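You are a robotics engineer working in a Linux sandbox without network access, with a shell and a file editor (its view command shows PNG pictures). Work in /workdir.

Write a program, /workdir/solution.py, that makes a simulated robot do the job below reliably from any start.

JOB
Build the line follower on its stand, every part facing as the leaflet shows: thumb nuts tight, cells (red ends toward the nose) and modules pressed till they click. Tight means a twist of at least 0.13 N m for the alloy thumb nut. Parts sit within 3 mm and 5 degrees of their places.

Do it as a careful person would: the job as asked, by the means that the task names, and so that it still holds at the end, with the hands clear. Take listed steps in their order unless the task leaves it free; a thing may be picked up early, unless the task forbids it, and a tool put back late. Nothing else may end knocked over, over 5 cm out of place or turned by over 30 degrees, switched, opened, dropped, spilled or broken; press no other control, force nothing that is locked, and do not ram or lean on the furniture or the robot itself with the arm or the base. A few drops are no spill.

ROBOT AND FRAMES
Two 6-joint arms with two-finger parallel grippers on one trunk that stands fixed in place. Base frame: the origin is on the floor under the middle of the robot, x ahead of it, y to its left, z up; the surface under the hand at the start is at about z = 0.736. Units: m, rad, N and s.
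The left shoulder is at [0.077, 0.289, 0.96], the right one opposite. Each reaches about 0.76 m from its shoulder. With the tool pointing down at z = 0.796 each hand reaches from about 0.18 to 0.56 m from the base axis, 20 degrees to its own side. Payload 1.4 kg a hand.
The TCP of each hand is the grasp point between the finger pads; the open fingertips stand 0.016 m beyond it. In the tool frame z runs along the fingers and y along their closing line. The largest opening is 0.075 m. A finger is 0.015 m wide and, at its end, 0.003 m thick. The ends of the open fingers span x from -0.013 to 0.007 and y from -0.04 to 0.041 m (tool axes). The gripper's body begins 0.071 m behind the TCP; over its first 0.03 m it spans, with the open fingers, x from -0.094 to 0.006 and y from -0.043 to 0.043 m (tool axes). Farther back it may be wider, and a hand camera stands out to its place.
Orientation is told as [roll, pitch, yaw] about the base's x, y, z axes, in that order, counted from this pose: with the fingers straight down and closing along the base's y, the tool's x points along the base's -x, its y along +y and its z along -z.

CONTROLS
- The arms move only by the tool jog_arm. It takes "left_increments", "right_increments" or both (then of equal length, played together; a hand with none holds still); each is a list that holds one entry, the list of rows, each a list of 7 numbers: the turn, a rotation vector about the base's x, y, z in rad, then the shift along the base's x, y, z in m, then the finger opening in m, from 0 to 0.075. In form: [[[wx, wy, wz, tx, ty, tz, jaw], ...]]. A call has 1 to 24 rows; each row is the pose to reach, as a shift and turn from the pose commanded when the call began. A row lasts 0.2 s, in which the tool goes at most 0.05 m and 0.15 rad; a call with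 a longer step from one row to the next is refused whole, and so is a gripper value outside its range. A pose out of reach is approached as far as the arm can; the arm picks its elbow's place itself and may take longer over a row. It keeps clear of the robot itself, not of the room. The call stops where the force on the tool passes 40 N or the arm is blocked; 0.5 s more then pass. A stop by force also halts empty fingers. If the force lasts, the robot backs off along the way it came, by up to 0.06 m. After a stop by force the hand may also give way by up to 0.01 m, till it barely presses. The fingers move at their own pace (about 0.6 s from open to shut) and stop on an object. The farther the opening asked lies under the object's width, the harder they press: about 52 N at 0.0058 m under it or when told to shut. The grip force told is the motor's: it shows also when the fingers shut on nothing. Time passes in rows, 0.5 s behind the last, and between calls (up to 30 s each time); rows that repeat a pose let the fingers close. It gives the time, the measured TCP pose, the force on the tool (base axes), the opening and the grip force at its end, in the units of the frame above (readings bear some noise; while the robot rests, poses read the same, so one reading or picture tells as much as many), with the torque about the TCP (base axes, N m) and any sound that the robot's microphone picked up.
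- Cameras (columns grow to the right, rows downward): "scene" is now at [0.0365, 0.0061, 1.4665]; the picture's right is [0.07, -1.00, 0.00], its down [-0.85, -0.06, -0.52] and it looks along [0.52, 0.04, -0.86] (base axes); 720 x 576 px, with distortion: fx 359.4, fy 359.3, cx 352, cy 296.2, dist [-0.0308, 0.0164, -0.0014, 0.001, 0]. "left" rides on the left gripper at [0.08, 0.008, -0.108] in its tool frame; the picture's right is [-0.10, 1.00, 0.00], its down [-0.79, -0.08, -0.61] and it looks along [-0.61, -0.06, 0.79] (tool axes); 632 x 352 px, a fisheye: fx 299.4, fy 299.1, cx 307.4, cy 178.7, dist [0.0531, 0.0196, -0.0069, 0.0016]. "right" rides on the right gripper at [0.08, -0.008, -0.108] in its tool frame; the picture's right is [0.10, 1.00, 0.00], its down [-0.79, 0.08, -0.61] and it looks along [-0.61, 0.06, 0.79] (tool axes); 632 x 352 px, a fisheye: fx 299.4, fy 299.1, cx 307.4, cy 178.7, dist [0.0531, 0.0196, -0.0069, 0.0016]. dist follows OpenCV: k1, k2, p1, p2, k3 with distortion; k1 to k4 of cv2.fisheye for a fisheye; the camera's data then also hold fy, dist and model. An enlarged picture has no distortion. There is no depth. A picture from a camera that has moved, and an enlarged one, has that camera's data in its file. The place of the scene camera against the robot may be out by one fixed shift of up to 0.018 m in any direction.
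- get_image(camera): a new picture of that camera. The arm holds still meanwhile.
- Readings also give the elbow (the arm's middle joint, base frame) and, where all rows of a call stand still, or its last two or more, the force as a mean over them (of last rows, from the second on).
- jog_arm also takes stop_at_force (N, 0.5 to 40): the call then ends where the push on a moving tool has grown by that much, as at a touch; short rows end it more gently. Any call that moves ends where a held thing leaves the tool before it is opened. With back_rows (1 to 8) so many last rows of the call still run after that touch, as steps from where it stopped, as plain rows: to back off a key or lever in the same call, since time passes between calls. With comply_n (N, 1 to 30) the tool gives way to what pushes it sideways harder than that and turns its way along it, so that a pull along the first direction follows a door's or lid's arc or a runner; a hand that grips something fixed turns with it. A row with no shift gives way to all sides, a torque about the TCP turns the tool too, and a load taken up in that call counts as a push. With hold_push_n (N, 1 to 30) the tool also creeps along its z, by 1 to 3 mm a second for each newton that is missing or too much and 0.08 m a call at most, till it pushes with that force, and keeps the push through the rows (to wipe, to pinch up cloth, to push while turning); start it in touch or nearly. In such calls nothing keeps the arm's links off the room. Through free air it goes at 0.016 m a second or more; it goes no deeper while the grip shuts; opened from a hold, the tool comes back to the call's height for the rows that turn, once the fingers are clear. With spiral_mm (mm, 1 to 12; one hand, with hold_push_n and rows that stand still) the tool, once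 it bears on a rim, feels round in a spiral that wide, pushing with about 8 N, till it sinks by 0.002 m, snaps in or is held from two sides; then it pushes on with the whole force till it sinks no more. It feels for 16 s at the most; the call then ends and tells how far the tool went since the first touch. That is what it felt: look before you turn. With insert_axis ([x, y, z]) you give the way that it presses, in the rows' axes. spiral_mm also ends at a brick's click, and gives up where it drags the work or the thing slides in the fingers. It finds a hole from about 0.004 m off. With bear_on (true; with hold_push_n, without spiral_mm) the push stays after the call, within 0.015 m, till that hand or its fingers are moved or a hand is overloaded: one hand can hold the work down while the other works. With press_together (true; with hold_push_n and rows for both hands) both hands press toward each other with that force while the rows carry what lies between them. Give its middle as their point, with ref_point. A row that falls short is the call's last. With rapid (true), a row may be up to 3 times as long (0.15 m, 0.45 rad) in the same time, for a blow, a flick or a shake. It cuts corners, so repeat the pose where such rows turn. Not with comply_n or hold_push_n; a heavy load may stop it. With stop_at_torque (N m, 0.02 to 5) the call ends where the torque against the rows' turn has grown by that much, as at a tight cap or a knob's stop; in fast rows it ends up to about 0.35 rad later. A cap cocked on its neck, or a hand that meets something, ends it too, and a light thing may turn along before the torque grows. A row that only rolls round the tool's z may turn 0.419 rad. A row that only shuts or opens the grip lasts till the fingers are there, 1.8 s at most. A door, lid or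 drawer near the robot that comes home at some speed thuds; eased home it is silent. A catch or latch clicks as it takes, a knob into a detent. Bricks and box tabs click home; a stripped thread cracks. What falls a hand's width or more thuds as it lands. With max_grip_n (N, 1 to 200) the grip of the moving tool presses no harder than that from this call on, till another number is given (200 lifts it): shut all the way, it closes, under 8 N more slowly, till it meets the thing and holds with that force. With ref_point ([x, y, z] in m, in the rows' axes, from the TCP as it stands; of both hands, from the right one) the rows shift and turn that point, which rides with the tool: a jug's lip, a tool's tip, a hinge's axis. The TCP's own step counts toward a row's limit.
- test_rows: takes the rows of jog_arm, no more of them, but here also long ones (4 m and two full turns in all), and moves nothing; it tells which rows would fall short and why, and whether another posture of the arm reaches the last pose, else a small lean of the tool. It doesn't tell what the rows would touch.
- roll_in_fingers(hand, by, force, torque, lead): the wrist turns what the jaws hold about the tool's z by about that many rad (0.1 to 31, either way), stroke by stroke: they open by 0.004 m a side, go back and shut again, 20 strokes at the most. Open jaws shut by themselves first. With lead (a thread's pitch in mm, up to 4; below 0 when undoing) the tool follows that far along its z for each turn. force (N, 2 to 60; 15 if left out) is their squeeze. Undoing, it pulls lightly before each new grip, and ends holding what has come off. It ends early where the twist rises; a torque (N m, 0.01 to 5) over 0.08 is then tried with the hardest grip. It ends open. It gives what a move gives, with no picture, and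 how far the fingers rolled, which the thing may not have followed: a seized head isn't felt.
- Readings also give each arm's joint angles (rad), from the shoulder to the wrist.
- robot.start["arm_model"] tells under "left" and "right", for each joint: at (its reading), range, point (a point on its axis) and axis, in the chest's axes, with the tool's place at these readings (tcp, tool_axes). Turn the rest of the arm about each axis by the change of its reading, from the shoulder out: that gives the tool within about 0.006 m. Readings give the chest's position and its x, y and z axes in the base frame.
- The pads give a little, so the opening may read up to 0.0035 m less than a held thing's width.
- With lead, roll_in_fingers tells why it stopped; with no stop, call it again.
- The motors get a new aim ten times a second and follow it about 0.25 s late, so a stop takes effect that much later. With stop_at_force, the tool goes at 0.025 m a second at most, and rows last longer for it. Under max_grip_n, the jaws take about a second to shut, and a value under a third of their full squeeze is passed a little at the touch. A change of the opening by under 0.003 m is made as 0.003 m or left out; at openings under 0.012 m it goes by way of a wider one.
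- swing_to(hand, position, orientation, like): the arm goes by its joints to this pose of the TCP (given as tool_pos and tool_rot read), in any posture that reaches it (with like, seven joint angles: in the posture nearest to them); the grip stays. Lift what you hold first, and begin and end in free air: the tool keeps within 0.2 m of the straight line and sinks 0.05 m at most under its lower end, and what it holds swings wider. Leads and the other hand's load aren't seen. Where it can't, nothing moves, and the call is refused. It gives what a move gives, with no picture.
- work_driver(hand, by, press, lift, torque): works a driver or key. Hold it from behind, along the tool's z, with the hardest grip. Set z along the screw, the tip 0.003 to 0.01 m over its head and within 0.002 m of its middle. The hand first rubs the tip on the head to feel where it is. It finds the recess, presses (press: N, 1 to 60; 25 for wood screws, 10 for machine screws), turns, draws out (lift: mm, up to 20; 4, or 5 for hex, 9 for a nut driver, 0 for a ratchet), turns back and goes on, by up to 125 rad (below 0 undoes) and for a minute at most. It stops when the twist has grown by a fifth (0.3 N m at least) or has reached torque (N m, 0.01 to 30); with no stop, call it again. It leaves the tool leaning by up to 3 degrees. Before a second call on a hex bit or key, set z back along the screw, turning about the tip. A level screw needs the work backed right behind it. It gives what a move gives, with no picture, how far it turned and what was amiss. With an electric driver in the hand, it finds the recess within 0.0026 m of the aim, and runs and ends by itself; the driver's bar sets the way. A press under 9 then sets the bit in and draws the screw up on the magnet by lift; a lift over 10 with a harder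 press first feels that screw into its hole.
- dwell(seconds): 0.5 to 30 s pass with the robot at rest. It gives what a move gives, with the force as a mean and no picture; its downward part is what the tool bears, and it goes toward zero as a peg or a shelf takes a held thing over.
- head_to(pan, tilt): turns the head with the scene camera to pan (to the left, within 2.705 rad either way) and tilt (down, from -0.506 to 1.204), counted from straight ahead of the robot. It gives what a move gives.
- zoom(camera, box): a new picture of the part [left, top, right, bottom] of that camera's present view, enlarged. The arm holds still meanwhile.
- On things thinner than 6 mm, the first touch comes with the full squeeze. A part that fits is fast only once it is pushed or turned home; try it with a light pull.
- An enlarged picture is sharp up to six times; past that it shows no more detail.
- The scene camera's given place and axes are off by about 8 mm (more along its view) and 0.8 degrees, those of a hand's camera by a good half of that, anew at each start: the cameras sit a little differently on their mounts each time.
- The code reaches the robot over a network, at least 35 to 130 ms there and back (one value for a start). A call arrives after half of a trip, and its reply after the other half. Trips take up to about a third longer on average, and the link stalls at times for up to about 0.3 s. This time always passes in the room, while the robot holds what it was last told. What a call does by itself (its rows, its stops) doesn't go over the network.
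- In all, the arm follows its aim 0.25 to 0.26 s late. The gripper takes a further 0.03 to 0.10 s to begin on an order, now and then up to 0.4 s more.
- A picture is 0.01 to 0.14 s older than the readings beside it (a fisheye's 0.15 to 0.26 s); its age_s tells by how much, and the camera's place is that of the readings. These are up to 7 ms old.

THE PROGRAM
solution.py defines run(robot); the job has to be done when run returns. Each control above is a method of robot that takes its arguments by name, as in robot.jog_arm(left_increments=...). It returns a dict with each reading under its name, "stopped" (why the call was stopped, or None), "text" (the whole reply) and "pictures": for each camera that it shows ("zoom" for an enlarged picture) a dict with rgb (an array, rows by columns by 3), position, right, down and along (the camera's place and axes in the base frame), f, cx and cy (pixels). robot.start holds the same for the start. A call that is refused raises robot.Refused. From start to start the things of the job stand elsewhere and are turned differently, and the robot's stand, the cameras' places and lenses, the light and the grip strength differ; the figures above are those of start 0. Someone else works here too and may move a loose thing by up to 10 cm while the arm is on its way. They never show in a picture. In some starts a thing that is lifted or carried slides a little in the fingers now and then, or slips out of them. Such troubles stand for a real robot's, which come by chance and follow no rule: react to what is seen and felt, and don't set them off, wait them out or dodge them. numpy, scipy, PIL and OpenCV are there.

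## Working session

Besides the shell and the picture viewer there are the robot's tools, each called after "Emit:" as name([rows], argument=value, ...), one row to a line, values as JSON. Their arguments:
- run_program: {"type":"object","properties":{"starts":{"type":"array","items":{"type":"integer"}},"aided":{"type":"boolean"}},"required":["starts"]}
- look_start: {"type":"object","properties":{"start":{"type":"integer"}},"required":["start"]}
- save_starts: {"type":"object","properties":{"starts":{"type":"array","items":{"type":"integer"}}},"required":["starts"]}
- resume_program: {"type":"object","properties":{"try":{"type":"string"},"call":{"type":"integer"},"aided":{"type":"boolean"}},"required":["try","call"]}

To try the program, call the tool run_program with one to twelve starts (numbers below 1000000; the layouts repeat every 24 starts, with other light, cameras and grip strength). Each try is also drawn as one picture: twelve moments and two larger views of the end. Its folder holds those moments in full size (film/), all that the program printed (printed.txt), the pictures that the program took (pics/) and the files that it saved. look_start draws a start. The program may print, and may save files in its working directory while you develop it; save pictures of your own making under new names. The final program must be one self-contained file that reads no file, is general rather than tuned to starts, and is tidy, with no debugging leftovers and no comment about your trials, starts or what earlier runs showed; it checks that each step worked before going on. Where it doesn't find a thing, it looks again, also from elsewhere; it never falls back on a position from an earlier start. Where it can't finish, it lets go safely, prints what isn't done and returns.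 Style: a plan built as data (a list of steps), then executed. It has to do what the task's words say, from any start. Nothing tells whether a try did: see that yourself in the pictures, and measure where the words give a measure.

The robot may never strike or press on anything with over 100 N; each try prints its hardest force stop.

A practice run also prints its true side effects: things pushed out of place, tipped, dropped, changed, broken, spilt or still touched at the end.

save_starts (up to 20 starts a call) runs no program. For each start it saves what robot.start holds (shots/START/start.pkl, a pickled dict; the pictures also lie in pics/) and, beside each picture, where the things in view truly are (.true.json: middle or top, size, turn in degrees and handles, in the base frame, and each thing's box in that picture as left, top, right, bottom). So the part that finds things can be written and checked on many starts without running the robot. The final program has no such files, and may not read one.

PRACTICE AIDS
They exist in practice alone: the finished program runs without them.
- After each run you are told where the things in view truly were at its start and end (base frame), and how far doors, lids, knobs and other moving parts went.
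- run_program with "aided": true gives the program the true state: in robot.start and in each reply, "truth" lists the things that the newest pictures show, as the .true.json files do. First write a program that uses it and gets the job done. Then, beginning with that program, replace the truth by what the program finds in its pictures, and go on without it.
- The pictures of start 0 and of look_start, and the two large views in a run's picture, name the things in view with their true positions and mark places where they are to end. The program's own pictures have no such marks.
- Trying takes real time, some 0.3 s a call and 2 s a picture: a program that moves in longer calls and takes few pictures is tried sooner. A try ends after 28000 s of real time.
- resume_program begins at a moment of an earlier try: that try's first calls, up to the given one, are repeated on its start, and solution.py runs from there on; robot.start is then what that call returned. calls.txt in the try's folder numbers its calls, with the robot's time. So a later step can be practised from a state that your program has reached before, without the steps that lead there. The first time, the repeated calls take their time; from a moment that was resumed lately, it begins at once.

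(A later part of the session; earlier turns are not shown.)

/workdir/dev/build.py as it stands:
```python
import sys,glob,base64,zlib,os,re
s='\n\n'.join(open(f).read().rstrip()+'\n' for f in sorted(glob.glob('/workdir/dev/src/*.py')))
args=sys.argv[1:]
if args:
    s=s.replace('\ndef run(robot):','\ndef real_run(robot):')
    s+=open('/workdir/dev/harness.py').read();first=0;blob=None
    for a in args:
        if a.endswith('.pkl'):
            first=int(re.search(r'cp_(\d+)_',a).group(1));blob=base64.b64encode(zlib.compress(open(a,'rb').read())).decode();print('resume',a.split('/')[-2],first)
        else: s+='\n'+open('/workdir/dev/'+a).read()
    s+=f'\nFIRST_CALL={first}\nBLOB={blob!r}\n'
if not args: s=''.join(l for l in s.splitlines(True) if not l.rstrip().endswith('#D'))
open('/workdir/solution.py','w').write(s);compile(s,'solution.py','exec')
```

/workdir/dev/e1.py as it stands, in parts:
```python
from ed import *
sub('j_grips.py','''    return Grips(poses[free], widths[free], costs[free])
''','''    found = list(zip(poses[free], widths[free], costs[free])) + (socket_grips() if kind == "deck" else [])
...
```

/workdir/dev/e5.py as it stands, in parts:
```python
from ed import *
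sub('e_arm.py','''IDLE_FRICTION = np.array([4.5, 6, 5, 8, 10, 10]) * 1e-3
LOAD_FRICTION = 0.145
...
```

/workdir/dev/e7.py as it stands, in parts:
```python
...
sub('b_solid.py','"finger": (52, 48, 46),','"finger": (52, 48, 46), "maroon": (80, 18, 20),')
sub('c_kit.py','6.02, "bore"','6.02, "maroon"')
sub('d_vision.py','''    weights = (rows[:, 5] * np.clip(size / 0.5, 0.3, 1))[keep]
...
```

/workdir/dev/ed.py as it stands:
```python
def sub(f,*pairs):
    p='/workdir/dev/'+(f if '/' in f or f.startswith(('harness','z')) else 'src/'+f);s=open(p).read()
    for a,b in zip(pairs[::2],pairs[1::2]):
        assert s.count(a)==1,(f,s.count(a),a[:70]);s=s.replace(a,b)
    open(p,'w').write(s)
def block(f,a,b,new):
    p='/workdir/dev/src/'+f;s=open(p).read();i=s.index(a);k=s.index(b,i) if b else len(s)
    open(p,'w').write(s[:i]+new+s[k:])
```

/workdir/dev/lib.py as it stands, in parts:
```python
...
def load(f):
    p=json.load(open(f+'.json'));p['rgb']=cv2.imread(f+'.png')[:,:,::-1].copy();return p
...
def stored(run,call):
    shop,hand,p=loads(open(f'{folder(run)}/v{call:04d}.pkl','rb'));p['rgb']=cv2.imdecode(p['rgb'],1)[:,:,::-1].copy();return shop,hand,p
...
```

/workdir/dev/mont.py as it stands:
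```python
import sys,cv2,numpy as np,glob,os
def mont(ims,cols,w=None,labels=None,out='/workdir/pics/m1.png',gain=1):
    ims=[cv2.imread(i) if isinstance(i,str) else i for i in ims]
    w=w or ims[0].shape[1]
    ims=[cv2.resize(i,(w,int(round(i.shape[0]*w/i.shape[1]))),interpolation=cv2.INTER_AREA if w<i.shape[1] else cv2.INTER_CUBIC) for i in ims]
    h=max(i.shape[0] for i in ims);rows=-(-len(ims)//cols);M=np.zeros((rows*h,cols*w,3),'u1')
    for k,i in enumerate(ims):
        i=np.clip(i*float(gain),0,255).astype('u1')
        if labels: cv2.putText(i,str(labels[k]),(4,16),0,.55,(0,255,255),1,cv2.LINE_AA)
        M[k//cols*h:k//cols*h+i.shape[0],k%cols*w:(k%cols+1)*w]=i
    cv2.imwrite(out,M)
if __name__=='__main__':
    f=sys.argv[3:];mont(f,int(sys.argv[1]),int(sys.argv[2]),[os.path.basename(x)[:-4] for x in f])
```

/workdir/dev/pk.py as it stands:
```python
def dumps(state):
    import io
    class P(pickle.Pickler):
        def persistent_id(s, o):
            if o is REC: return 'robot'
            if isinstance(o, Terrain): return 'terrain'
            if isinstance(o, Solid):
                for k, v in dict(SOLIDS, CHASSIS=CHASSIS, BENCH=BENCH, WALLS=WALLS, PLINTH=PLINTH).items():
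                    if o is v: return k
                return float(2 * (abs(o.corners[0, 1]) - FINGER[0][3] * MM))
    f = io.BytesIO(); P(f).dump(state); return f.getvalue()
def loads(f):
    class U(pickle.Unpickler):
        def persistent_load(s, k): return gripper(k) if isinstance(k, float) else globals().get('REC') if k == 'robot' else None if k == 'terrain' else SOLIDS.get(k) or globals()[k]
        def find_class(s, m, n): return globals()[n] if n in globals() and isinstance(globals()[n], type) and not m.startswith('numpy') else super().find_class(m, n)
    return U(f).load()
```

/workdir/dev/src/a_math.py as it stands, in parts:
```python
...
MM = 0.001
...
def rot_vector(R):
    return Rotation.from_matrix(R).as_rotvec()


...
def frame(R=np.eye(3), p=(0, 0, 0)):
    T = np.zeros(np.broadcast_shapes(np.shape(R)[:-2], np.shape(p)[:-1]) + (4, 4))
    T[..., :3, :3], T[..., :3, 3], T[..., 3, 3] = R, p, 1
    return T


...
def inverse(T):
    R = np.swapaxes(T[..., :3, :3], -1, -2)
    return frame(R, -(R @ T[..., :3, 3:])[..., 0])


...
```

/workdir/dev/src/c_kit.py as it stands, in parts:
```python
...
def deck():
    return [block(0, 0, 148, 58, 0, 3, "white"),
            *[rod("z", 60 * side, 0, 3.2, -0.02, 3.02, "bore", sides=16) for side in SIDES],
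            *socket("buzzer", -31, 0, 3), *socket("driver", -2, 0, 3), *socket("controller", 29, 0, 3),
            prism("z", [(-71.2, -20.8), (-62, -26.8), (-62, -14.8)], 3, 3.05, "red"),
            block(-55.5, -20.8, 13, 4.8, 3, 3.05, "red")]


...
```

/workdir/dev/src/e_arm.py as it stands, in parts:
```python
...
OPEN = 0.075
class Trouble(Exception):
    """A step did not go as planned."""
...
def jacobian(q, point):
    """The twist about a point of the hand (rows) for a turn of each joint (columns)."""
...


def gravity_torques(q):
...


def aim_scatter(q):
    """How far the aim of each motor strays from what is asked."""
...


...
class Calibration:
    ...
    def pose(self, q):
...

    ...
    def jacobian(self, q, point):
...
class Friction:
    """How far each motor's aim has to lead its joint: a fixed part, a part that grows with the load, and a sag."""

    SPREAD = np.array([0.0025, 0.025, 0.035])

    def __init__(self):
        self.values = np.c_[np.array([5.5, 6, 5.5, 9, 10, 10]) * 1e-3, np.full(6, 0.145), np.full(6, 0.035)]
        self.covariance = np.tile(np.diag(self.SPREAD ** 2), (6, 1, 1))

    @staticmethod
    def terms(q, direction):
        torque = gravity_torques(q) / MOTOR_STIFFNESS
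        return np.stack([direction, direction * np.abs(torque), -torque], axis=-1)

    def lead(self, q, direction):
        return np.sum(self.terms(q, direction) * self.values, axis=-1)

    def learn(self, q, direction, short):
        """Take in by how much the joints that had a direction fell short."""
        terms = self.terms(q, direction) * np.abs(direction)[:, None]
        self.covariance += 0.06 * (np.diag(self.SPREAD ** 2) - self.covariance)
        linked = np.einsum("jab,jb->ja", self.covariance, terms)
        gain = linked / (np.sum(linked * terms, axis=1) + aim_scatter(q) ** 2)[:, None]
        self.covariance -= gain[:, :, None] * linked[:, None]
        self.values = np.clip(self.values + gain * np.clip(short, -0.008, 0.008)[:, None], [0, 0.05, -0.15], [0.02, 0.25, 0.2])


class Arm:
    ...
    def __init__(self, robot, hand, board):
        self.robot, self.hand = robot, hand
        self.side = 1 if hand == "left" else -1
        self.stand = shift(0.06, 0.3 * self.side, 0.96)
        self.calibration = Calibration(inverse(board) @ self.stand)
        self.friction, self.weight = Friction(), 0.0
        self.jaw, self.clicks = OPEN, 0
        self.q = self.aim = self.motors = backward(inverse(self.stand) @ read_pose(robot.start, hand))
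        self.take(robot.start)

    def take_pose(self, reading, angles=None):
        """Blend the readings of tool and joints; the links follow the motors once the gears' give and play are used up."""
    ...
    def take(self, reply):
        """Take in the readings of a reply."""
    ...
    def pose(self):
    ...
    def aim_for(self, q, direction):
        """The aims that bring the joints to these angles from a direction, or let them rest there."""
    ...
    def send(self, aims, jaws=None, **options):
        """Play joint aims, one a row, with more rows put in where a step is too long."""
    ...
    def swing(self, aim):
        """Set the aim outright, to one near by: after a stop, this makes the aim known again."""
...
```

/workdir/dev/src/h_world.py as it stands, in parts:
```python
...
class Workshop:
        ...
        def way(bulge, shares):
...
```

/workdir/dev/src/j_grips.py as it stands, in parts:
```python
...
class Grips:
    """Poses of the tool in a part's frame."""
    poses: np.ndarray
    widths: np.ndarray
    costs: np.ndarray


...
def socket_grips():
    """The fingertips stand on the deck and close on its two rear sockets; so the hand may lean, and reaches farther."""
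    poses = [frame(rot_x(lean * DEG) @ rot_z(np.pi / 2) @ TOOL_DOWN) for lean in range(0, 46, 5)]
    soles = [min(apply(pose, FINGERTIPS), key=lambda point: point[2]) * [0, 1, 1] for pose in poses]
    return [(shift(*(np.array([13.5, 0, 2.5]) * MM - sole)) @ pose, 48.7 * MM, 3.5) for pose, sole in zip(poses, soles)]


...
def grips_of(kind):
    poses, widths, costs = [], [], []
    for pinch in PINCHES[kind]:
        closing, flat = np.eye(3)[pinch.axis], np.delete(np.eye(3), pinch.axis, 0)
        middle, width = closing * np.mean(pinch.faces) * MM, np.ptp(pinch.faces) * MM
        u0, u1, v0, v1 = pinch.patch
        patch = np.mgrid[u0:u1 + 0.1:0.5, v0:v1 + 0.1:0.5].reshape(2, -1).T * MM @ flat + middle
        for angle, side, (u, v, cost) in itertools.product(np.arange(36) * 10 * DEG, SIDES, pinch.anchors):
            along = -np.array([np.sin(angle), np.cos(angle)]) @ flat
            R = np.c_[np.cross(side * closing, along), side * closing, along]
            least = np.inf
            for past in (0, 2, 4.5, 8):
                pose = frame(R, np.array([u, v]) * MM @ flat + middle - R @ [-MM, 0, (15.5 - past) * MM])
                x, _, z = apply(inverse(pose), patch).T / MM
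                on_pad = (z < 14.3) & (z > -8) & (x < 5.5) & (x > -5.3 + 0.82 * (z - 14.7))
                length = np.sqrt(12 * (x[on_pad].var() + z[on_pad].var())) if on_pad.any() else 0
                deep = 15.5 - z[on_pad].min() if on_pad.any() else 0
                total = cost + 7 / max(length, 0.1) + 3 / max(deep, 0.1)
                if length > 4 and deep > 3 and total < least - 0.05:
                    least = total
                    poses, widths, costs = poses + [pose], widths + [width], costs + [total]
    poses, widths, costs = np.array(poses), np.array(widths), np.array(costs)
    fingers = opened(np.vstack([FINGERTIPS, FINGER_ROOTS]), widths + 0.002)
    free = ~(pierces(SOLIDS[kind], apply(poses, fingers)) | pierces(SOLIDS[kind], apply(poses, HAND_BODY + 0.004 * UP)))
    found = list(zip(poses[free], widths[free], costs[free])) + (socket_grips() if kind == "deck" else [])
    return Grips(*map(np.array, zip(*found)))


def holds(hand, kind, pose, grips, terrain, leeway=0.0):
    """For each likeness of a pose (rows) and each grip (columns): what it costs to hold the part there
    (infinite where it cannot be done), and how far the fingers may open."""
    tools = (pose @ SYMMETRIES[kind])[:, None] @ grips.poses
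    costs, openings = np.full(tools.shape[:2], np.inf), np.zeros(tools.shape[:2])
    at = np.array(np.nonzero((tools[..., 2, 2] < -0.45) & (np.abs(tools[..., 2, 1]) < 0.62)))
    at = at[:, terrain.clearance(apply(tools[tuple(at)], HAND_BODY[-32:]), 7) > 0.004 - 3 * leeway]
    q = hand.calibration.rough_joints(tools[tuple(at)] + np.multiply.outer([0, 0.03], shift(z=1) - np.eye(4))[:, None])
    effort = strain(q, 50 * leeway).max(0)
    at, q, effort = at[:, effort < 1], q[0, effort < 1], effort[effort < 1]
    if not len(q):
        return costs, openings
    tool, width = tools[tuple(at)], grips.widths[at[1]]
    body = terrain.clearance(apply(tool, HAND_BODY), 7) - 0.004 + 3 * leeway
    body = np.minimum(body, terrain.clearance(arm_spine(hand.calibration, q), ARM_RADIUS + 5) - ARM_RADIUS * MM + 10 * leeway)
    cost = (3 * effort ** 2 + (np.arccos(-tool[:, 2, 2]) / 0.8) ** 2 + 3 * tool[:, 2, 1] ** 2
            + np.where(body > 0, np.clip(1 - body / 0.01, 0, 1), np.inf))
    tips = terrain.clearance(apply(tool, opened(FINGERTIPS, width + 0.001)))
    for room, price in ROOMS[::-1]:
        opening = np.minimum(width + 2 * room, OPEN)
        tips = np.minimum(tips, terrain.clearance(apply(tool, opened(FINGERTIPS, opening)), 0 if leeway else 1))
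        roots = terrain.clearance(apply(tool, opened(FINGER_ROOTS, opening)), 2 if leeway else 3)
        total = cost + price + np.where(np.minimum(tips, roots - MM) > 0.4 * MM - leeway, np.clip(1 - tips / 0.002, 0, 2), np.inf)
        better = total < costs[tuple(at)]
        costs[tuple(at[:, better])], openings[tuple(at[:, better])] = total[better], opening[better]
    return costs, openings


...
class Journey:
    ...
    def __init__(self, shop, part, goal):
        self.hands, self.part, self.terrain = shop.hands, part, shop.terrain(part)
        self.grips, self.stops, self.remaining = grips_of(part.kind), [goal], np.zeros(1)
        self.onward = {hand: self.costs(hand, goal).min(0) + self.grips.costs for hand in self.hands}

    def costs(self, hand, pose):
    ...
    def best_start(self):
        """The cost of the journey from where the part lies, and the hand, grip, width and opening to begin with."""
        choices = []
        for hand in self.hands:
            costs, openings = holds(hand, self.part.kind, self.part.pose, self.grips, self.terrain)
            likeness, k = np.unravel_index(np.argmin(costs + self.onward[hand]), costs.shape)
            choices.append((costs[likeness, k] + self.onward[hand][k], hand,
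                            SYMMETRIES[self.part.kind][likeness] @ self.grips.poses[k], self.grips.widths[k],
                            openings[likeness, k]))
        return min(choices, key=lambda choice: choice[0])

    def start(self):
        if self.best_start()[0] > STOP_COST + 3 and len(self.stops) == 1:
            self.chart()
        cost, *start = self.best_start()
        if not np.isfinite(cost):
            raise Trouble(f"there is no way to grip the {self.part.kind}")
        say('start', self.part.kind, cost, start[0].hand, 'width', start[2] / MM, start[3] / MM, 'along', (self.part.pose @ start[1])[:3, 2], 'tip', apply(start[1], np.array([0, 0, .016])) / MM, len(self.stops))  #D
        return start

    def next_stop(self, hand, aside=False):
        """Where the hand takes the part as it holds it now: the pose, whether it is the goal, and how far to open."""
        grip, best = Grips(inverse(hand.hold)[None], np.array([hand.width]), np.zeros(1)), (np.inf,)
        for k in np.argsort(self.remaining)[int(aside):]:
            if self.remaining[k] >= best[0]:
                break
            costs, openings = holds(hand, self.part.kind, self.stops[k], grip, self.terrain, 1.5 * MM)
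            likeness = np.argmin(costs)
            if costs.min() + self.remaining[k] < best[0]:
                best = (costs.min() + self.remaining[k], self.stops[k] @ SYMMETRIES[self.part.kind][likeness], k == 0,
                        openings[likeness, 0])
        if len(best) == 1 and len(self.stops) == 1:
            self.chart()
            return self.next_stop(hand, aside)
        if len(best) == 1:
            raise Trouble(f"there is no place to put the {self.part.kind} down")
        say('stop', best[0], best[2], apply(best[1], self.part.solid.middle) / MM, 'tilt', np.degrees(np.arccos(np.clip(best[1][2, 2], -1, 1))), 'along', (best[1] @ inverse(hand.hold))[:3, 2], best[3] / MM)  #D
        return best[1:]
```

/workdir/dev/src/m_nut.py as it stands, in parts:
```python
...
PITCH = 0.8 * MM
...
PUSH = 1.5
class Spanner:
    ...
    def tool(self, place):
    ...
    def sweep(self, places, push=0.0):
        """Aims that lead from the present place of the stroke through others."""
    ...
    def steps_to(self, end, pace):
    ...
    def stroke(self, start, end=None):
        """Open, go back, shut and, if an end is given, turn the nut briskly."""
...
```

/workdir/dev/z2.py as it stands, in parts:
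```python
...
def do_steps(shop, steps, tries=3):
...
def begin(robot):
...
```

```bash
cd /workdir/dev; cat > p1.py <<'E'
from ed import *
block('m_nut.py','    def stroke(','        self.at = place','''    def stroke(self, start, end=None):
        """Ease off, open, go back, shut and, if an end is given, turn the nut briskly."""
        hand = self.hand
        for _ in range(3):
            rest, back = hand.aim_for(hand.q, np.zeros(6)), self.sweep(self.steps_to(start, 1.55))
            self.at = start
            turn = [] if end is None else self.sweep(self.steps_to(end, 1.55), PUSH)
            reply = hand.send([rest, rest, *back, back[-1], back[-1], *turn],
                              [hand.jaw] + [self.open] * (len(back) + 2) + [self.shut] * (len(turn) + 1), rapid=True)
            self.advance()
            if not reply["stopped"]:
                return
        raise Trouble("the hand is held up at the thumb nut")

    def advance(self):
        turn = self.hand.pose[:3, :3] @ self.tool(self.last / 2)[:3, :3].T
        place = self.last / 2 - rot_vector(turn)[2] / self.STEP
        if self.hand.gap < self.open - 0.003:
            self.nut.thread = max(0.0, self.nut.thread - (place - self.at) * self.STEP / (2 * np.pi) * PITCH)
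''')
E
python p1.py;  ./L 031 170 | sed -n 8,50p | grep "nudge\|line"; cat > w0.py <<'E'
from lib import *
shop,hand,p=stored('031',313);print(hand.q,aim_scatter(hand.q)*1e3,hand.friction.lead(hand.q,np.ones(6))*1e3,hand.friction.values,gravity_torques(hand.q));print(hand.calibration.jacobian(hand.q,hand.load[:3,3]))
E
python w0.py
```

```text
[303 522s] nudge [-2.81 5.3 0. 13.04 -10.98 8.13] [-0.33 -1.04 4.14 -3.59 -5.2 0.]
[304 523s] nudge [-2.6 5.19 0. 11.39 -6.3 7.79] [-0.7 3.84 0.16 3.27 0. 0.]
[305 524s] nudge [-2.39 0. 0. 10.51 -7.83 7.91] [0. 1.53 0.18 -1.57 -1.34 0.36]
[306 525s] nudge [0. 0. 0. 8.65 0. 7.56] [0. -0.16 -0.09 0.2 0.72 0.]
[313 534s] line up [-0.94 0.34 -0.15 -0.11 -1.26 -4.46] [-1.34 0.49 -0.51 -2.04 -1.15 -2.23]
[314 536s] nudge [0. 7.33 0. 0. -3.6 5.45] [0. 13.71 2.44 -1.31 -0.77 0.]
[315 537s] nudge [0. -7.59 0. 0. -2.44 7.07] [0. -11.45 3.17 -2.59 -1.47 0.]
[316 538s] nudge [0. 0. 0. 0. 0. 7.98] [0. -1.35 14.81 -10.47 2.95 0.]
[317 540s] nudge [0. 0. 0. 0. -4.03 11.03] [0. 1.25 7.97 -12.99 -1.27 0.33]
[318 541s] nudge [0. -5.82 0. 0. -2.66 2.57] [0. -22.01 17.72 -7.47 -2.12 0.]
[319 542s] nudge [-4.8 6.65 0. 0. -16. 13.32] [-6.26 -1.51 -0.29 3.02 -9.55 0.02]
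[320 543s] nudge [0. 7.56 0. 0. -10.94 17.36] [0. 6.66 0.31 0.16 -7.84 3.7]
[321 544s] nudge [0. 0. 0. 0. -3.5 14.6] [0. 1.16 0.23 -1.31 -1.53 1.04]
[321 544s] lined [-0.48 -0.88 -1.21 -3.15 1.08 0.55]
[325 549s] nudge [0. -4.76 0. 8.81 -10.41 33.42] [0. 0.17 -1.06 16.61 0.03 24.54]
[326 550s] nudge [0. -4.43 0. -6.12 -10.26 12.25] [0. -0.27 0.31 -14. -4.91 1.49]
[327 550s] line up [-0.6 -0.23 -0.48 -1.18 -1.3 1.11] [-0.85 -0.32 -1.6 -2.51 -3.76 0.55]
[328 552s] nudge [7.37 0. 0. 0. 17.27 3.85] [10.92 -1.09 0.78 -2.86 41.41 -2.19]
[329 554s] nudge [0. 0. 0. 0. -13.09 2.14] [0. -0.47 0.35 0.94 -7.3 0.]
[330 555s] nudge [0. 0. 0. 0. -5.77 4.] [0. 0.03 -0.01 -0.05 0. 0.]
[331 556s] nudge [0. 0. 0. 0. -5.77 3.92] [0. -0. 0. 0. 0. 0.]
[332 557s] nudge [0. 0. 0. 0. -5.77 3.92] [0. 0. -0. -0. 0. 0.]
[333 558s] nudge [0. 0. 0. 0. -5.77 3.92] [0. -0. 0. 0. 0. 0.]
[334 559s] nudge [0. 0. 0. 0. -5.77 3.92] [0. 0.17 0.02 -0.1 0. 0.]
[335 560s] nudge [0. 0. 0. 0. -5.75 3.86] [0. -0.01 -0. 0. 0. 0.]
[335 560s] lined [-2.39 1.32 0.13 -2.58 -1.22 -0.5]
[ 0.843  1.12  -0.756  0.66   0.491  0.523] [1.044 4.373 8.95  6.26  2.012 2.073] [ 8.917 35.581  9.425 27.315 23.232 20.181] [[ 0.009  0.145  0.035]
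 [ 0.007  0.167 -0.007]
 [ 0.004  0.133  0.058]
 [ 0.01   0.158 -0.058]
 [ 0.02   0.162  0.002]
 [ 0.02   0.147  0.032]] [ 0.    12.908  5.958  0.787 -0.197  0.016]
[[-0.    -0.759 -0.759 -0.759  0.509  0.012]
 [-0.004 -0.651 -0.651 -0.651 -0.59   0.733]
 [ 1.    -0.003 -0.003 -0.003 -0.627 -0.68 ]
 [-0.52   0.093  0.169  0.145  0.16  -0.051]
 [-0.373 -0.106 -0.195 -0.168  0.091  0.011]
 [-0.002 -0.618 -0.381 -0.132  0.044  0.011]]
```

```bash
cd /workdir/dev; cat > p1.py <<'E'
from ed import *
sub('e_arm.py','a fixed part, a part that grows with the load, and a sag."""','against its turning and, as a sag, either way.\n\n    Both have a fixed part and a part that grows with the load.\n    """',
'SPREAD = np.array([0.0025, 0.025, 0.035])','SPREAD = np.array([0.0025, 0.025, 0.035, 0.002])',
'np.full(6, 0.035)]','np.full(6, 0.035), np.zeros(6)]',
'direction * np.abs(torque), -torque], axis=-1)','direction * np.abs(torque), -torque, np.ones_like(torque)], axis=-1)',
'''        self.values = np.clip(self.values + gain * np.clip(short, -0.008, 0.008)[:, None], [0, 0.05, -0.15], [0.02, 0.25, 0.2])
''','''        self.values = np.clip(self.values + gain * np.clip(short, -0.008, 0.008)[:, None],
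                              [0, 0.05, -0.15, -0.02], [0.02, 0.25, 0.2, 0.02])
''','''        self.take(robot.start)
''','''        self.take(robot.start)
        self.swing(self.aim)
''')
E
python p1.py; cat > z3.py <<'E'
def experiment(robot):
    shop = begin(robot)
    for h in shop.hands: h.friction = Friction(); h.swing(h.aim)
    do_steps(shop, range(6, 15), 1)
E
python build.py z2.py z3.py ../runs/030_start12/cp_0297_after5.pkl
```

```text
resume 030_start12 297
```

Emit:
resume_program(try="030_start12", call=297, aided=true)

```text
start 12: the program ran to its end; ended at 511 s after 1 calls; force stops 0; side effects: none; picture: runs/033_start12/film.png
truly, at the start (base frame, m): drive unit middle [0.47, 0.47, 0.778], turned -82.0 degrees; drive unit middle [0.484, 0.371, 0.778], turned -82.0 degrees; clamp bar middle [0.422, 0.541, 0.761], turned -82.0 degrees; upper deck middle [0.598, -0.106, 0.762], turned -82.0 degrees; lithium cell middle [0.395, 0.635, 0.743], turned 73.0 degrees; line sensor middle [0.446, -0.031, 0.753], turned -82.0 degrees; lithium cell middle [0.587, 0.363, 0.755], turned 76.0 degrees; line sensor middle [0.651, -0.199, 0.753], turned -152.0 degrees; alloy thumb nut middle [0.594, 0.145, 0.752], turned -96.0 degrees; alloy thumb nut middle [0.513, -0.158, 0.752], turned -167.0 degrees; alloy thumb nut middle [0.367, -0.098, 0.74], turned -113.0 degrees; controller board middle [0.412, -0.262, 0.749], turned -88.0 degrees; driver module middle [0.569, -0.238, 0.755], turned -52.0 degrees; buzzer module middle [0.556, -0.177, 0.755], turned -75.0 degrees; range sensor middle [0.483, -0.277, 0.754], turned -78.0 degrees
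truly, at the end (base frame, m): drive unit middle [0.552, 0.046, 0.782], turned 98.0 degrees; drive unit middle [0.471, 0.035, 0.782], turned -82.0 degrees; clamp bar middle [0.511, 0.041, 0.797], turned -82.0 degrees; upper deck middle [0.598, -0.105, 0.762], turned -82.0 degrees; lithium cell middle [0.515, 0.144, 0.781], turned -82.0 degrees; line sensor middle [0.446, -0.031, 0.753], turned -82.0 degrees; lithium cell middle [0.48, 0.14, 0.781], turned -82.0 degrees; line sensor middle [0.651, -0.199, 0.753], turned -152.0 degrees; alloy thumb nut middle [0.594, 0.145, 0.752], turned -96.0 degrees; alloy thumb nut middle [0.513, -0.158, 0.752], turned -167.0 degrees; alloy thumb nut middle [0.512, 0.041, 0.806], turned 87.0 degrees; controller board middle [0.41, -0.263, 0.748], turned -85.0 degrees; driver module middle [0.569, -0.238, 0.755], turned -52.0 degrees; buzzer module middle [0.556, -0.177, 0.755], turned -75.0 degrees; range sensor middle [0.483, -0.277, 0.754], turned -78.0 degrees; robot chassis middle [0.496, 0.154, 0.783], turned -82.0 degrees
Traceback (most recent call last):
  File "solution.py", line 2535, in run
    try: experiment(REC)
         ~~~~~~~~~~^^^^^
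  File "solution.py", line 2572, in experiment
    for h in shop.hands: h.friction = Friction(); h.swing(h.aim)
                                                  ~~~~~~~^^^^^^^
  File "solution.py", line 956, in swing
    reply = self.robot.swing_to(hand=self.hand, position=pose[:3, 3].tolist(), orientation=turn.tolist(), like=self.angles)
                                                                                                               ^^^^^^^^^^^
AttributeError: 'Hand' object has no attribute 'angles'

calls 298 sim 511 real 0
```

```bash
cd /workdir/dev; cat > z3.py <<'E'
def experiment(robot):
    shop = begin(robot); r = robot.dwell(seconds=0.5)
    for h in shop.hands: h.friction = Friction(); h.take(r); h.swing(h.aim)
    do_steps(shop, range(6, 15), 1)
E
python build.py z2.py z3.py ../runs/030_start12/cp_0297_after5.pkl
```

```text
resume 030_start12 297
```

Emit:
resume_program(try="030_start12", call=297, aided=true)

```text
start 12: the program ran to its end; ended at 528 s after 12 calls; force stops 0; side effects: lf deck is still touched; picture: runs/034_start12/film.png
truly, at the start (base frame, m): drive unit middle [0.47, 0.47, 0.778], turned -82.0 degrees; drive unit middle [0.484, 0.371, 0.778], turned -82.0 degrees; clamp bar middle [0.422, 0.541, 0.761], turned -82.0 degrees; upper deck middle [0.598, -0.106, 0.762], turned -82.0 degrees; lithium cell middle [0.395, 0.635, 0.743], turned 73.0 degrees; line sensor middle [0.446, -0.031, 0.753], turned -82.0 degrees; lithium cell middle [0.587, 0.363, 0.755], turned 76.0 degrees; line sensor middle [0.651, -0.199, 0.753], turned -152.0 degrees; alloy thumb nut middle [0.594, 0.145, 0.752], turned -96.0 degrees; alloy thumb nut middle [0.513, -0.158, 0.752], turned -167.0 degrees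; alloy thumb nut middle [0.367, -0.098, 0.74], turned -113.0 degrees; controller board middle [0.412, -0.262, 0.749], turned -88.0 degrees; driver module middle [0.569, -0.238, 0.755], turned -52.0 degrees; buzzer module middle [0.556, -0.177, 0.755], turned -75.0 degrees; range sensor middle [0.483, -0.277, 0.754], turned -78.0 degrees
truly, at the end (base frame, m): drive unit middle [0.552, 0.046, 0.782], turned 98.0 degrees; drive unit middle [0.471, 0.035, 0.782], turned -82.0 degrees; clamp bar middle [0.511, 0.041, 0.797], turned -82.0 degrees; upper deck middle [0.597, -0.105, 0.762], turned -81.0 degrees; lithium cell middle [0.515, 0.144, 0.781], turned -82.0 degrees; line sensor middle [0.446, -0.031, 0.753], turned -82.0 degrees; lithium cell middle [0.48, 0.14, 0.781], turned -82.0 degrees; line sensor middle [0.651, -0.199, 0.753], turned -152.0 degrees; alloy thumb nut middle [0.594, 0.145, 0.752], turned -96.0 degrees; alloy thumb nut middle [0.513, -0.158, 0.752], turned -167.0 degrees; alloy thumb nut middle [0.512, 0.041, 0.806], turned 87.0 degrees; controller board middle [0.41, -0.263, 0.748], turned -85.0 degrees; driver module middle [0.569, -0.238, 0.755], turned -52.0 degrees; buzzer module middle [0.556, -0.177, 0.755], turned -75.0 degrees; range sensor middle [0.483, -0.277, 0.754], turned -78.0 degrees; robot chassis middle [0.496, 0.154, 0.783], turned -82.0 degrees
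TROUBLE 6 the fingers do not get round the deck
calls 309 sim 528 real 18
```

```bash
cd /workdir/dev; ./L 034 200
```

```text
[300 513s] === STEP 6 upper deck
[300 513s] start deck 6.84 right width 48.7 64.7 along [0. 0.71 -0.71] tip [13.5 5.3 5.96] 1
[301 517s] travel left 12 to [-227.94 -236.75 339.11] miss [0.2 0.03 -0.27 0.04 -0.97 1.63] None
[302 520s] travel right 15 to [283.81 61.94 63.12] miss [0.72 0.1 -0.05 -0.89 2.95 3.84] None
[303 520s] look 0.71 408 [0.38 -0.35 -0.22 -6.51 5.4 -5.48]
[304 520s] study [271.2 65. 16.49] [('deck', 0, 5893, 3923, 0.58), ('deck', 0, 5893, 3923, 0.58)]
[304 520s] found off by [0.5 -0.16 -0.51 -2.4 3.01 -1.53]
[305 523s] at grip [1.21 0.22 0.19 -2.63 2.98 4.93]
[306 524s] nudge [-3.19 5.34 0. 13.1 0. 0.] [-0.86 0.86 -0.4 0.58 0. 0.]
[307 526s] nudge [-2.34 4.61 0. 12.95 0. 0.] [0. -0.13 0.01 -0.27 0. 0.]
[308 527s] nudge [-2.34 4.73 0. 13.21 0. 0.] [-1.23 -0.1 0.09 0.06 -2.75 0.]
[309 528s] nudge [0. 4.93 0. 12.85 5.6 0.] [0. 0.32 -0.65 -0.35 0.09 0.]
[309 528s] settled [1.18 0.33 0.18 -1.87 3.27 4.68] [0.91 -5.3 3.86]
[309 528s] TROUBLE 6 the fingers do not get round the deck
```

```bash
cd /workdir/dev; ls ../runs/034_start12/film; python - <<'E'
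import cv2
im=cv2.imread('/workdir/runs/034_start12/film.png');print(im.shape)
h=im.shape[0];cv2.imwrite('/workdir/pics/m1.png',im[int(h*.55):])
E
```

```text
00_510s.png
01_510s.png
02_510s.png
03_510s.png
04_510s.png
05_510s.png
06_528s.png
07_528s.png
08_528s.png
09_528s.png
10_528s.png
11_528s.png
(1000, 1280, 3)
```

View /workdir/pics/m1.png

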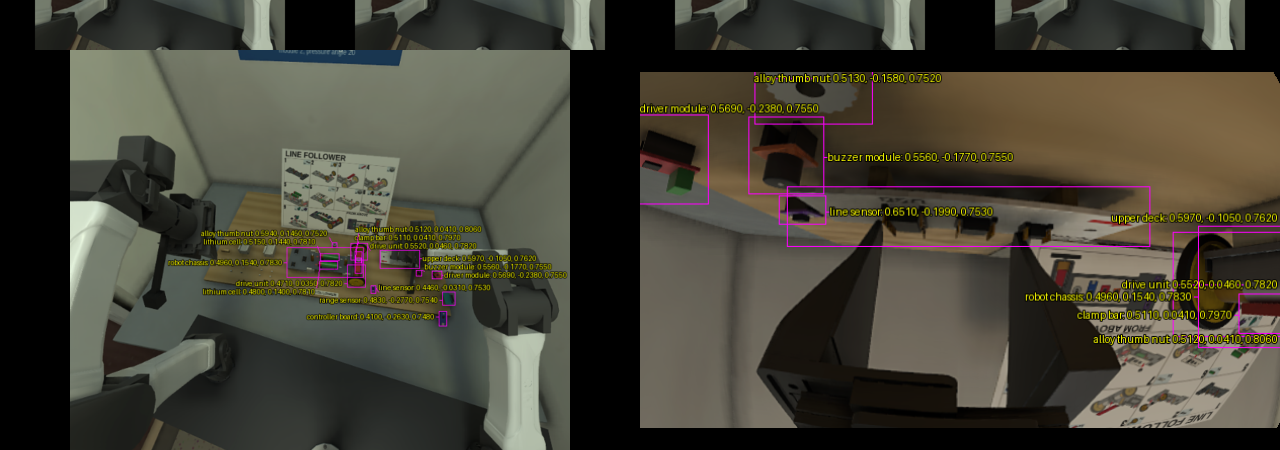

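```bash
cd /workdir/dev; cat > p1.py <<'E'
from ed import *
sub('c_kit.py','''    return [block(0, 0, 148, 58, 0, 3, "white"),
''','''    return [block(0, 0, 148, 58, 0, 3, "white"), block(0, 0, 110, 20, 0.02, 1, "white", edges=False),
''')
sub('j_grips.py','''    """Poses of the tool in a part's frame."""
    poses: np.ndarray
    widths: np.ndarray
    costs: np.ndarray
''','''    """Poses of the tool in a part's frame, each with the widest opening that the part itself leaves room for."""
    poses: np.ndarray
    widths: np.ndarray
    costs: np.ndarray
    widest: np.ndarray
''','48.7 * MM, 3.5) for pose, sole in zip(poses, soles)]','48.7 * MM, 3.5, 59 * MM)\n            for pose, sole in zip(poses, soles)]',
'''    found = list(zip(poses[free], widths[free], costs[free])) + (socket_grips() if kind == "deck" else [])
''','''    found = list(zip(poses[free], widths[free], costs[free], itertools.repeat(OPEN)))
    found += socket_grips() if kind == "deck" else []
''','np.minimum(width + 2 * room, OPEN)','np.minimum(width + 2 * room, grips.widest[at[1]])',
'''Grips(inverse(hand.hold)[None], np.array([hand.width]), np.zeros(1)), (np.inf,)''','''Grips(*(np.array([value]) for value in (inverse(hand.hold), hand.width, 0, self.widest))), (np.inf,)''',
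'''                            openings[likeness, k]))''','''                            openings[likeness, k], self.grips.widest[k]))''',
'cost, *start = self.best_start()','cost, *start, self.widest = self.best_start()',
'''[goal], np.zeros(1)
''','''[goal], np.zeros(1)
        self.widest = OPEN
''','''"""The cost of the journey from where the part lies, and the hand, grip, width and opening to begin with."""''','''"""The cost of the journey from where the part lies, and the hand, grip, width and openings to begin with."""''')
E
python p1.py; python build.py z2.py z3.py ../runs/030_start12/cp_0297_after5.pkl
```

```text
resume 030_start12 297
```

Emit:
resume_program(try="030_start12", call=297, aided=true)

```text
start 12: the program ran to its end; ended at 680 s after 91 calls; force stops 0; side effects: none; picture: runs/035_start12/film.png
truly, at the start (base frame, m): drive unit middle [0.47, 0.47, 0.778], turned -82.0 degrees; drive unit middle [0.484, 0.371, 0.778], turned -82.0 degrees; clamp bar middle [0.422, 0.541, 0.761], turned -82.0 degrees; upper deck middle [0.598, -0.106, 0.762], turned -82.0 degrees; lithium cell middle [0.395, 0.635, 0.743], turned 73.0 degrees; line sensor middle [0.446, -0.031, 0.753], turned -82.0 degrees; lithium cell middle [0.587, 0.363, 0.755], turned 76.0 degrees; line sensor middle [0.651, -0.199, 0.753], turned -152.0 degrees; alloy thumb nut middle [0.594, 0.145, 0.752], turned -96.0 degrees; alloy thumb nut middle [0.513, -0.158, 0.752], turned -167.0 degrees; alloy thumb nut middle [0.367, -0.098, 0.74], turned -113.0 degrees; controller board middle [0.412, -0.262, 0.749], turned -88.0 degrees; driver module middle [0.569, -0.238, 0.755], turned -52.0 degrees; buzzer module middle [0.556, -0.177, 0.755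], turned -75.0 degrees; range sensor middle [0.483, -0.277, 0.754], turned -78.0 degrees
truly, at the end (base frame, m): drive unit middle [0.552, 0.046, 0.782], turned 97.0 degrees; drive unit middle [0.47, 0.035, 0.782], turned -82.0 degrees; clamp bar middle [0.511, 0.041, 0.797], turned -82.0 degrees; upper deck middle [0.498, 0.142, 0.804], turned -82.0 degrees; lithium cell middle [0.515, 0.144, 0.781], turned -83.0 degrees; line sensor middle [0.446, -0.031, 0.753], turned -82.0 degrees; lithium cell middle [0.48, 0.14, 0.781], turned -83.0 degrees; line sensor middle [0.651, -0.199, 0.753], turned -152.0 degrees; alloy thumb nut middle [0.49, 0.201, 0.809], turned -96.0 degrees; alloy thumb nut middle [0.513, -0.158, 0.752], turned -167.0 degrees; alloy thumb nut middle [0.511, 0.041, 0.806], turned 86.0 degrees; controller board middle [0.41, -0.263, 0.748], turned -84.0 degrees; driver module middle [0.569, -0.238, 0.755], turned -52.0 degrees; buzzer module middle [0.556, -0.177, 0.755], turned -75.0 degrees; range sensor middle [0.483, -0.277, 0.754], turned -78.0 degrees; robot chassis middle [0.496, 0.154, 0.783], turned -82.0 degrees
TROUBLE 8 the fingers do not get round the thumb nut
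calls 388 sim 680 real 274
```

```bash
cd /workdir/dev; ./L 035 150 | grep -v " look\| held"
```

```text
[300 513s] === STEP 6 upper deck
[300 513s] start deck 6.84 right width 48.7 59.0 along [0. 0.71 -0.71] tip [13.5 5.3 5.96] 1
[301 517s] travel left 12 to [-228.8 -236.69 338.95] miss [-0.01 -0.03 -0.18 -0.81 -0.91 1.47] None
[302 520s] travel right 15 to [284.51 61.26 62.28] miss [0.41 0.34 -0.12 -0.19 2.27 3.] None
[304 520s] study [271.2 65. 16.49] [('deck', 0, 5867, 3786, 0.73), ('deck', 0, 5867, 3786, 0.73)]
[304 520s] found off by [-0.11 -0.02 -0.14 0.02 -0.1 0.04]
[305 523s] at grip [0.87 0.36 0.02 -1.59 1.63 2.45]
[306 524s] nudge [-1.84 0. 0. 13.2 0. -2.87] [0. 1.51 -0.13 4.86 0.18 0.]
[307 526s] nudge [-1.79 0. 0. 5.45 0. -3.27] [0. -0.13 0.07 -0.12 0. -1.62]
[308 527s] nudge [-1.79 0. 0. 5.71 0. -1.68] [0. 0.01 -0. -0.09 0. 0.]
[309 528s] nudge [-1.79 0. 0. 5.79 0. -1.68] [0. -0.06 -0.55 2.05 0.27 -2.16]
[309 528s] settled [0.45 0.1 0.15 -1.06 0.28 0.97] [-0.08 -2.11 -0.32]
[310 529s] gripped 47.2 of 48.7 57.2
[312 530s] slide search 0.52 190.58 0.52 190.58 [0. 0. 0. -0. -0. -0.]
[312 530s] stop 1.08 True [12. 0. 58.49] tilt 0.0 along [-0. 0.72 -0.7] 59.0
[313 534s] travel right 9 to [25.52 -10.53 101.] miss [-0.67 -0.7 0.24 0.07 -4.51 -2.8] None
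[316 536s] line up [0.01 -0.07 0.17 -1.46 -0.37 -1.62] [0.01 -0.09 0.56 -4.31 -0.17 -0.81]
[317 538s] nudge [0. 0. 0. 0. -7.08 5.41] [0. -3.52 2.06 0.17 -9.48 5.7]
[318 540s] nudge [0. 5.79 0. -5.64 2.63 -4.88] [0. 0.09 0.15 -14.86 3.09 -11.78]
[319 541s] nudge [0. 5.49 0. 9.27 0. 7.23] [0. 3.63 0.62 14.19 0.58 8.02]
[320 542s] nudge [0. 0. 0. -5.57 0. 0.] [0. 1.78 2.62 -12.84 -0.1 0.32]
[321 543s] nudge [4.86 0. 0. 0. 14.37 -8.69] [2.02 0.03 12.55 -7.97 9.22 -11.69]
[322 544s] nudge [0. -5.58 0. 0. -3.96 7.6] [0. -1.31 -0.49 2.92 -1.89 5.54]
[323 545s] nudge [0. -4.54 0. 0. -2.16 5.28] [0. -18.73 1.37 1.36 -3.85 3.15]
[324 547s] nudge [0. 13.26 0. 0. 1.92 4.7] [0. 7.02 4.56 0.28 4.78 2.55]
[324 547s] lined [-0.37 -0.33 0.69 -3.76 2.67 -0.98]
[325 548s] dipped [-0.06 -0.27 -0.38 1.44 0.17 3.62] gate 14 [3.45 -3.61 1.27]
[326 549s] down [0.28 -0.05 -0.32 0.43 1.43 1.06] [-0.65 1.08 3.51]
[329 552s] located deck 0.72 [-0.46 0.02 -0.08 -0.78 0.72 -0.23]
[329 552s] TRUTH deck [10.8 0.3 58.5] y0 t0 chass [-0.4 -0.1 37.5] y0 t0
[329 552s] done 6 38 s 29 calls
[329 552s] === STEP 7 front nut on the deck
[329 552s] start thumb nut 2.12 left width 17.8 33.8 along [0.1 0.33 -0.94] tip [0.2 0.74 2.46] 1
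[330 557s] travel right 18 to [472.54 -339.45 361.71] miss [-0.07 -0.16 -0.27 0.73 -3.35 0.4] None
[331 561s] travel left 15 to [22.45 94.15 50.28] miss [0.86 -0.28 0.06 1.68 2.48 2.57] None
[333 561s] study [22.09 96.18 6.22] [('thum', 0, 372, 276, 0.91), ('thum', 0, 372, 276, 0.91)]
[333 561s] found off by [-0.02 0.01 -1.23 -0.09 0.16 -0.17]
[334 564s] at grip [0.02 0.16 -0.14 -0.73 -0.88 -0.3]
[334 564s] settled [0.02 0.16 -0.14 -0.73 -0.88 -0.3] [-0.45 -1.26 2.4]
[335 564s] gripped 16.8 of 17.8 38.9
[337 566s] stop 0.6 True [-48. 0. 63.] tilt 0.0 along [-0. 0.35 -0.94] 33.8
[338 568s] travel left 6 to [-48.01 -6.3 99.15] miss [-0.14 0.27 -0.06 -0.05 -0.65 -1.53] None
[341 571s] line up [-0.23 0.1 -0.04 -1.32 -1.47 -0.95] [-0.12 0.05 -0.01 -2.98 -2.92 -0.48]
[342 572s] nudge [0. 1.93 0. 0. 13.55 71.63] [0. 9.27 0.01 -0.11 10.85 44.23]
[343 574s] nudge [0. -7.32 0. 0. 6.12 44.69] [0. -1.06 0.38 0.85 4.68 39.73]
[344 575s] nudge [0. -6.61 0. 0. 0. 0.] [0. -7.19 -1.16 -1.05 0. 1.3]
[345 576s] nudge [0. 0. 0. 0. 6.78 22.08] [0. -1.37 1.01 0.49 10.56 20.28]
[346 577s] nudge [0. 1.98 0. 0. -6.39 -8.95] [0. -0.28 0.6 -0.29 -7.49 -11.49]
[346 577s] lined [0.05 -0.43 0.89 0.19 0.03 -0.44]
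[347 579s] dipped [-0.42 0.24 -1.53 0.78 -0.56 -0.01] gate 6.5 [0.16 1.08 4.4]
[347 579s] down [-0.42 0.24 -1.53 0.78 -0.56 -0.01] [0.16 1.08 4.4]
[350 581s] located thumb nut 0.86 [-0.03 0.15 -1.38 -0.48 -0.31 0.88]
[350 581s] spanner left 16 8 along [-0.17 0. -0.98] tip [0.12 -0. 2.4] 27.8
[351 584s] travel left 5 to [-48.43 -2.25 99.56] miss [0.17 -0.11 -0.02 1.02 0.26 -0.4] None
[354 591s] stroke 14.63 4.31 gap 16.6 twist 0.04 [-3.02 2.14 -0.66]
[355 596s] stroke 14.64 3.82 gap 16.0 twist 0.05 [-2.72 2.24 1.4]
[356 602s] stroke 14.64 3.34 gap 16.0 twist 0.06 [-2.42 2.24 1.4]
[357 608s] stroke 14.64 2.85 gap 16.6 twist 0.09 [-2.4 2.3 0.87]
[358 614s] stroke 14.64 2.36 gap 16.8 twist 0.08 [-2.47 1.39 0.63]
[359 619s] stroke 14.65 1.87 gap 16.8 twist 0.04 [-2.62 2.43 0.94]
[360 625s] stroke 14.64 1.38 gap 16.4 twist 0.07 [-2.96 1.97 0.54]
[361 631s] stroke 14.65 0.9 gap 16.0 twist 0.1 [-3.33 2.1 0.56]
[362 637s] stroke 14.81 0.4 gap 16.0 twist 0.07 [-2.69 2.17 1.73]
[363 642s] stroke 8.83 0.11 gap 16.4 twist 0.09 [-0.29 -2.48 0.7]
[364 645s] stroke 0.07 0.11 gap 16.6 twist -0.06 [5.26 -1.54 0.33]
[365 650s] SOUND stopped in row 13 (left hand): the torque grew by the amount asked; the commanded pose is now the measured one
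[366 650s] stroke 5.73 0.0 gap 16.6 twist 0.03 [-0.91 -2.35 0.25]
[367 652s] stroke 7.91 0.0 gap 16.0 twist 0.25 [-0.67 -0.25 0.54]
[368 654s] stroke 8.11 0.0 gap 16.0 twist 0.3 [-0.67 -0.14 0.28]
[369 654s] stroke 8.29 0.0 gap 16.0 twist 0.33 [-0.76 -0.15 0.31]
[370 655s] stroke 8.45 0.0 gap 16.0 twist 0.34 [-0.83 -0.21 0.25]
[372 658s] stroke 8.06 0.0 gap 16.0 twist -0.19 [-1.5 -1.19 0.39]
[373 660s] stroke 8.28 0.0 gap 16.0 twist 0.22 [-1.28 -0.75 0.38]
[374 660s] stroke 8.46 0.0 gap 16.0 twist 0.33 [-1.51 -0.84 0.45]
[375 662s] stroke 8.61 0.0 gap 16.0 twist 0.35 [-1.44 -0.73 0.42]
[379 665s] located thumb nut 0.65 [0.37 0.11 -0.01 -0.43 0.36 -0.2]
[379 665s] TRUTH thumb [-47.8 0.4 63.5] y-14 t0 thumb [113.6 -0.9 60.5] y168 t0 chass [-0.4 -0.1 37.5] y0 t0
[379 665s] done 7 113 s 50 calls
[379 665s] === STEP 8 rear nut on the deck
[379 665s] start thumb nut 3.2 right width 17.8 33.8 along [-0.64 0.02 -0.77] tip [-2.45 0. 5.53] 1
[380 669s] travel left 11 to [-228.43 -236.08 338.59] miss [0.06 0.17 -0.26 0.19 -1.39 0.48] None
[381 672s] travel right 13 to [320.85 -20.91 46.64] miss [0.06 0.75 -0.21 2.06 5.27 -1.37] None
[383 672s] study [310.96 -25.89 6.22] [('thum', 0, 261, 248, 0.95), ('thum', 0, 261, 248, 0.95)]
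[383 672s] found off by [-0. -0.02 -0.38 1.78 -1.28 -0.1]
[384 675s] at grip [0.15 0.22 0.11 3.62 4.01 -1.63]
[385 676s] nudge [0. 0. 0. 17.21 -19.49 -3.96] [-2.56 -1.42 -21.28 39.16 -34.06 -10.6]
[386 677s] nudge [23.08 0. 0. 0. 70.18 23.42] [14.98 -0.02 -11.62 6.91 29.82 16.52]
[387 679s] nudge [0. 12. 0. 0. 15.9 14.57] [-0.07 21.36 -14.04 4.98 4.14 9.93]
[388 680s] nudge [-5.51 0. 0. 16.17 -2.48 -19.16] [-21.66 1.09 -24.45 41.38 -11.49 -18.49]
[388 680s] settled [-2.11 0.92 -0.25 6.73 4. 5.63] [-1.87 -4.89 0.08]
[388 680s] TROUBLE 8 the fingers do not get round the thumb nut
```

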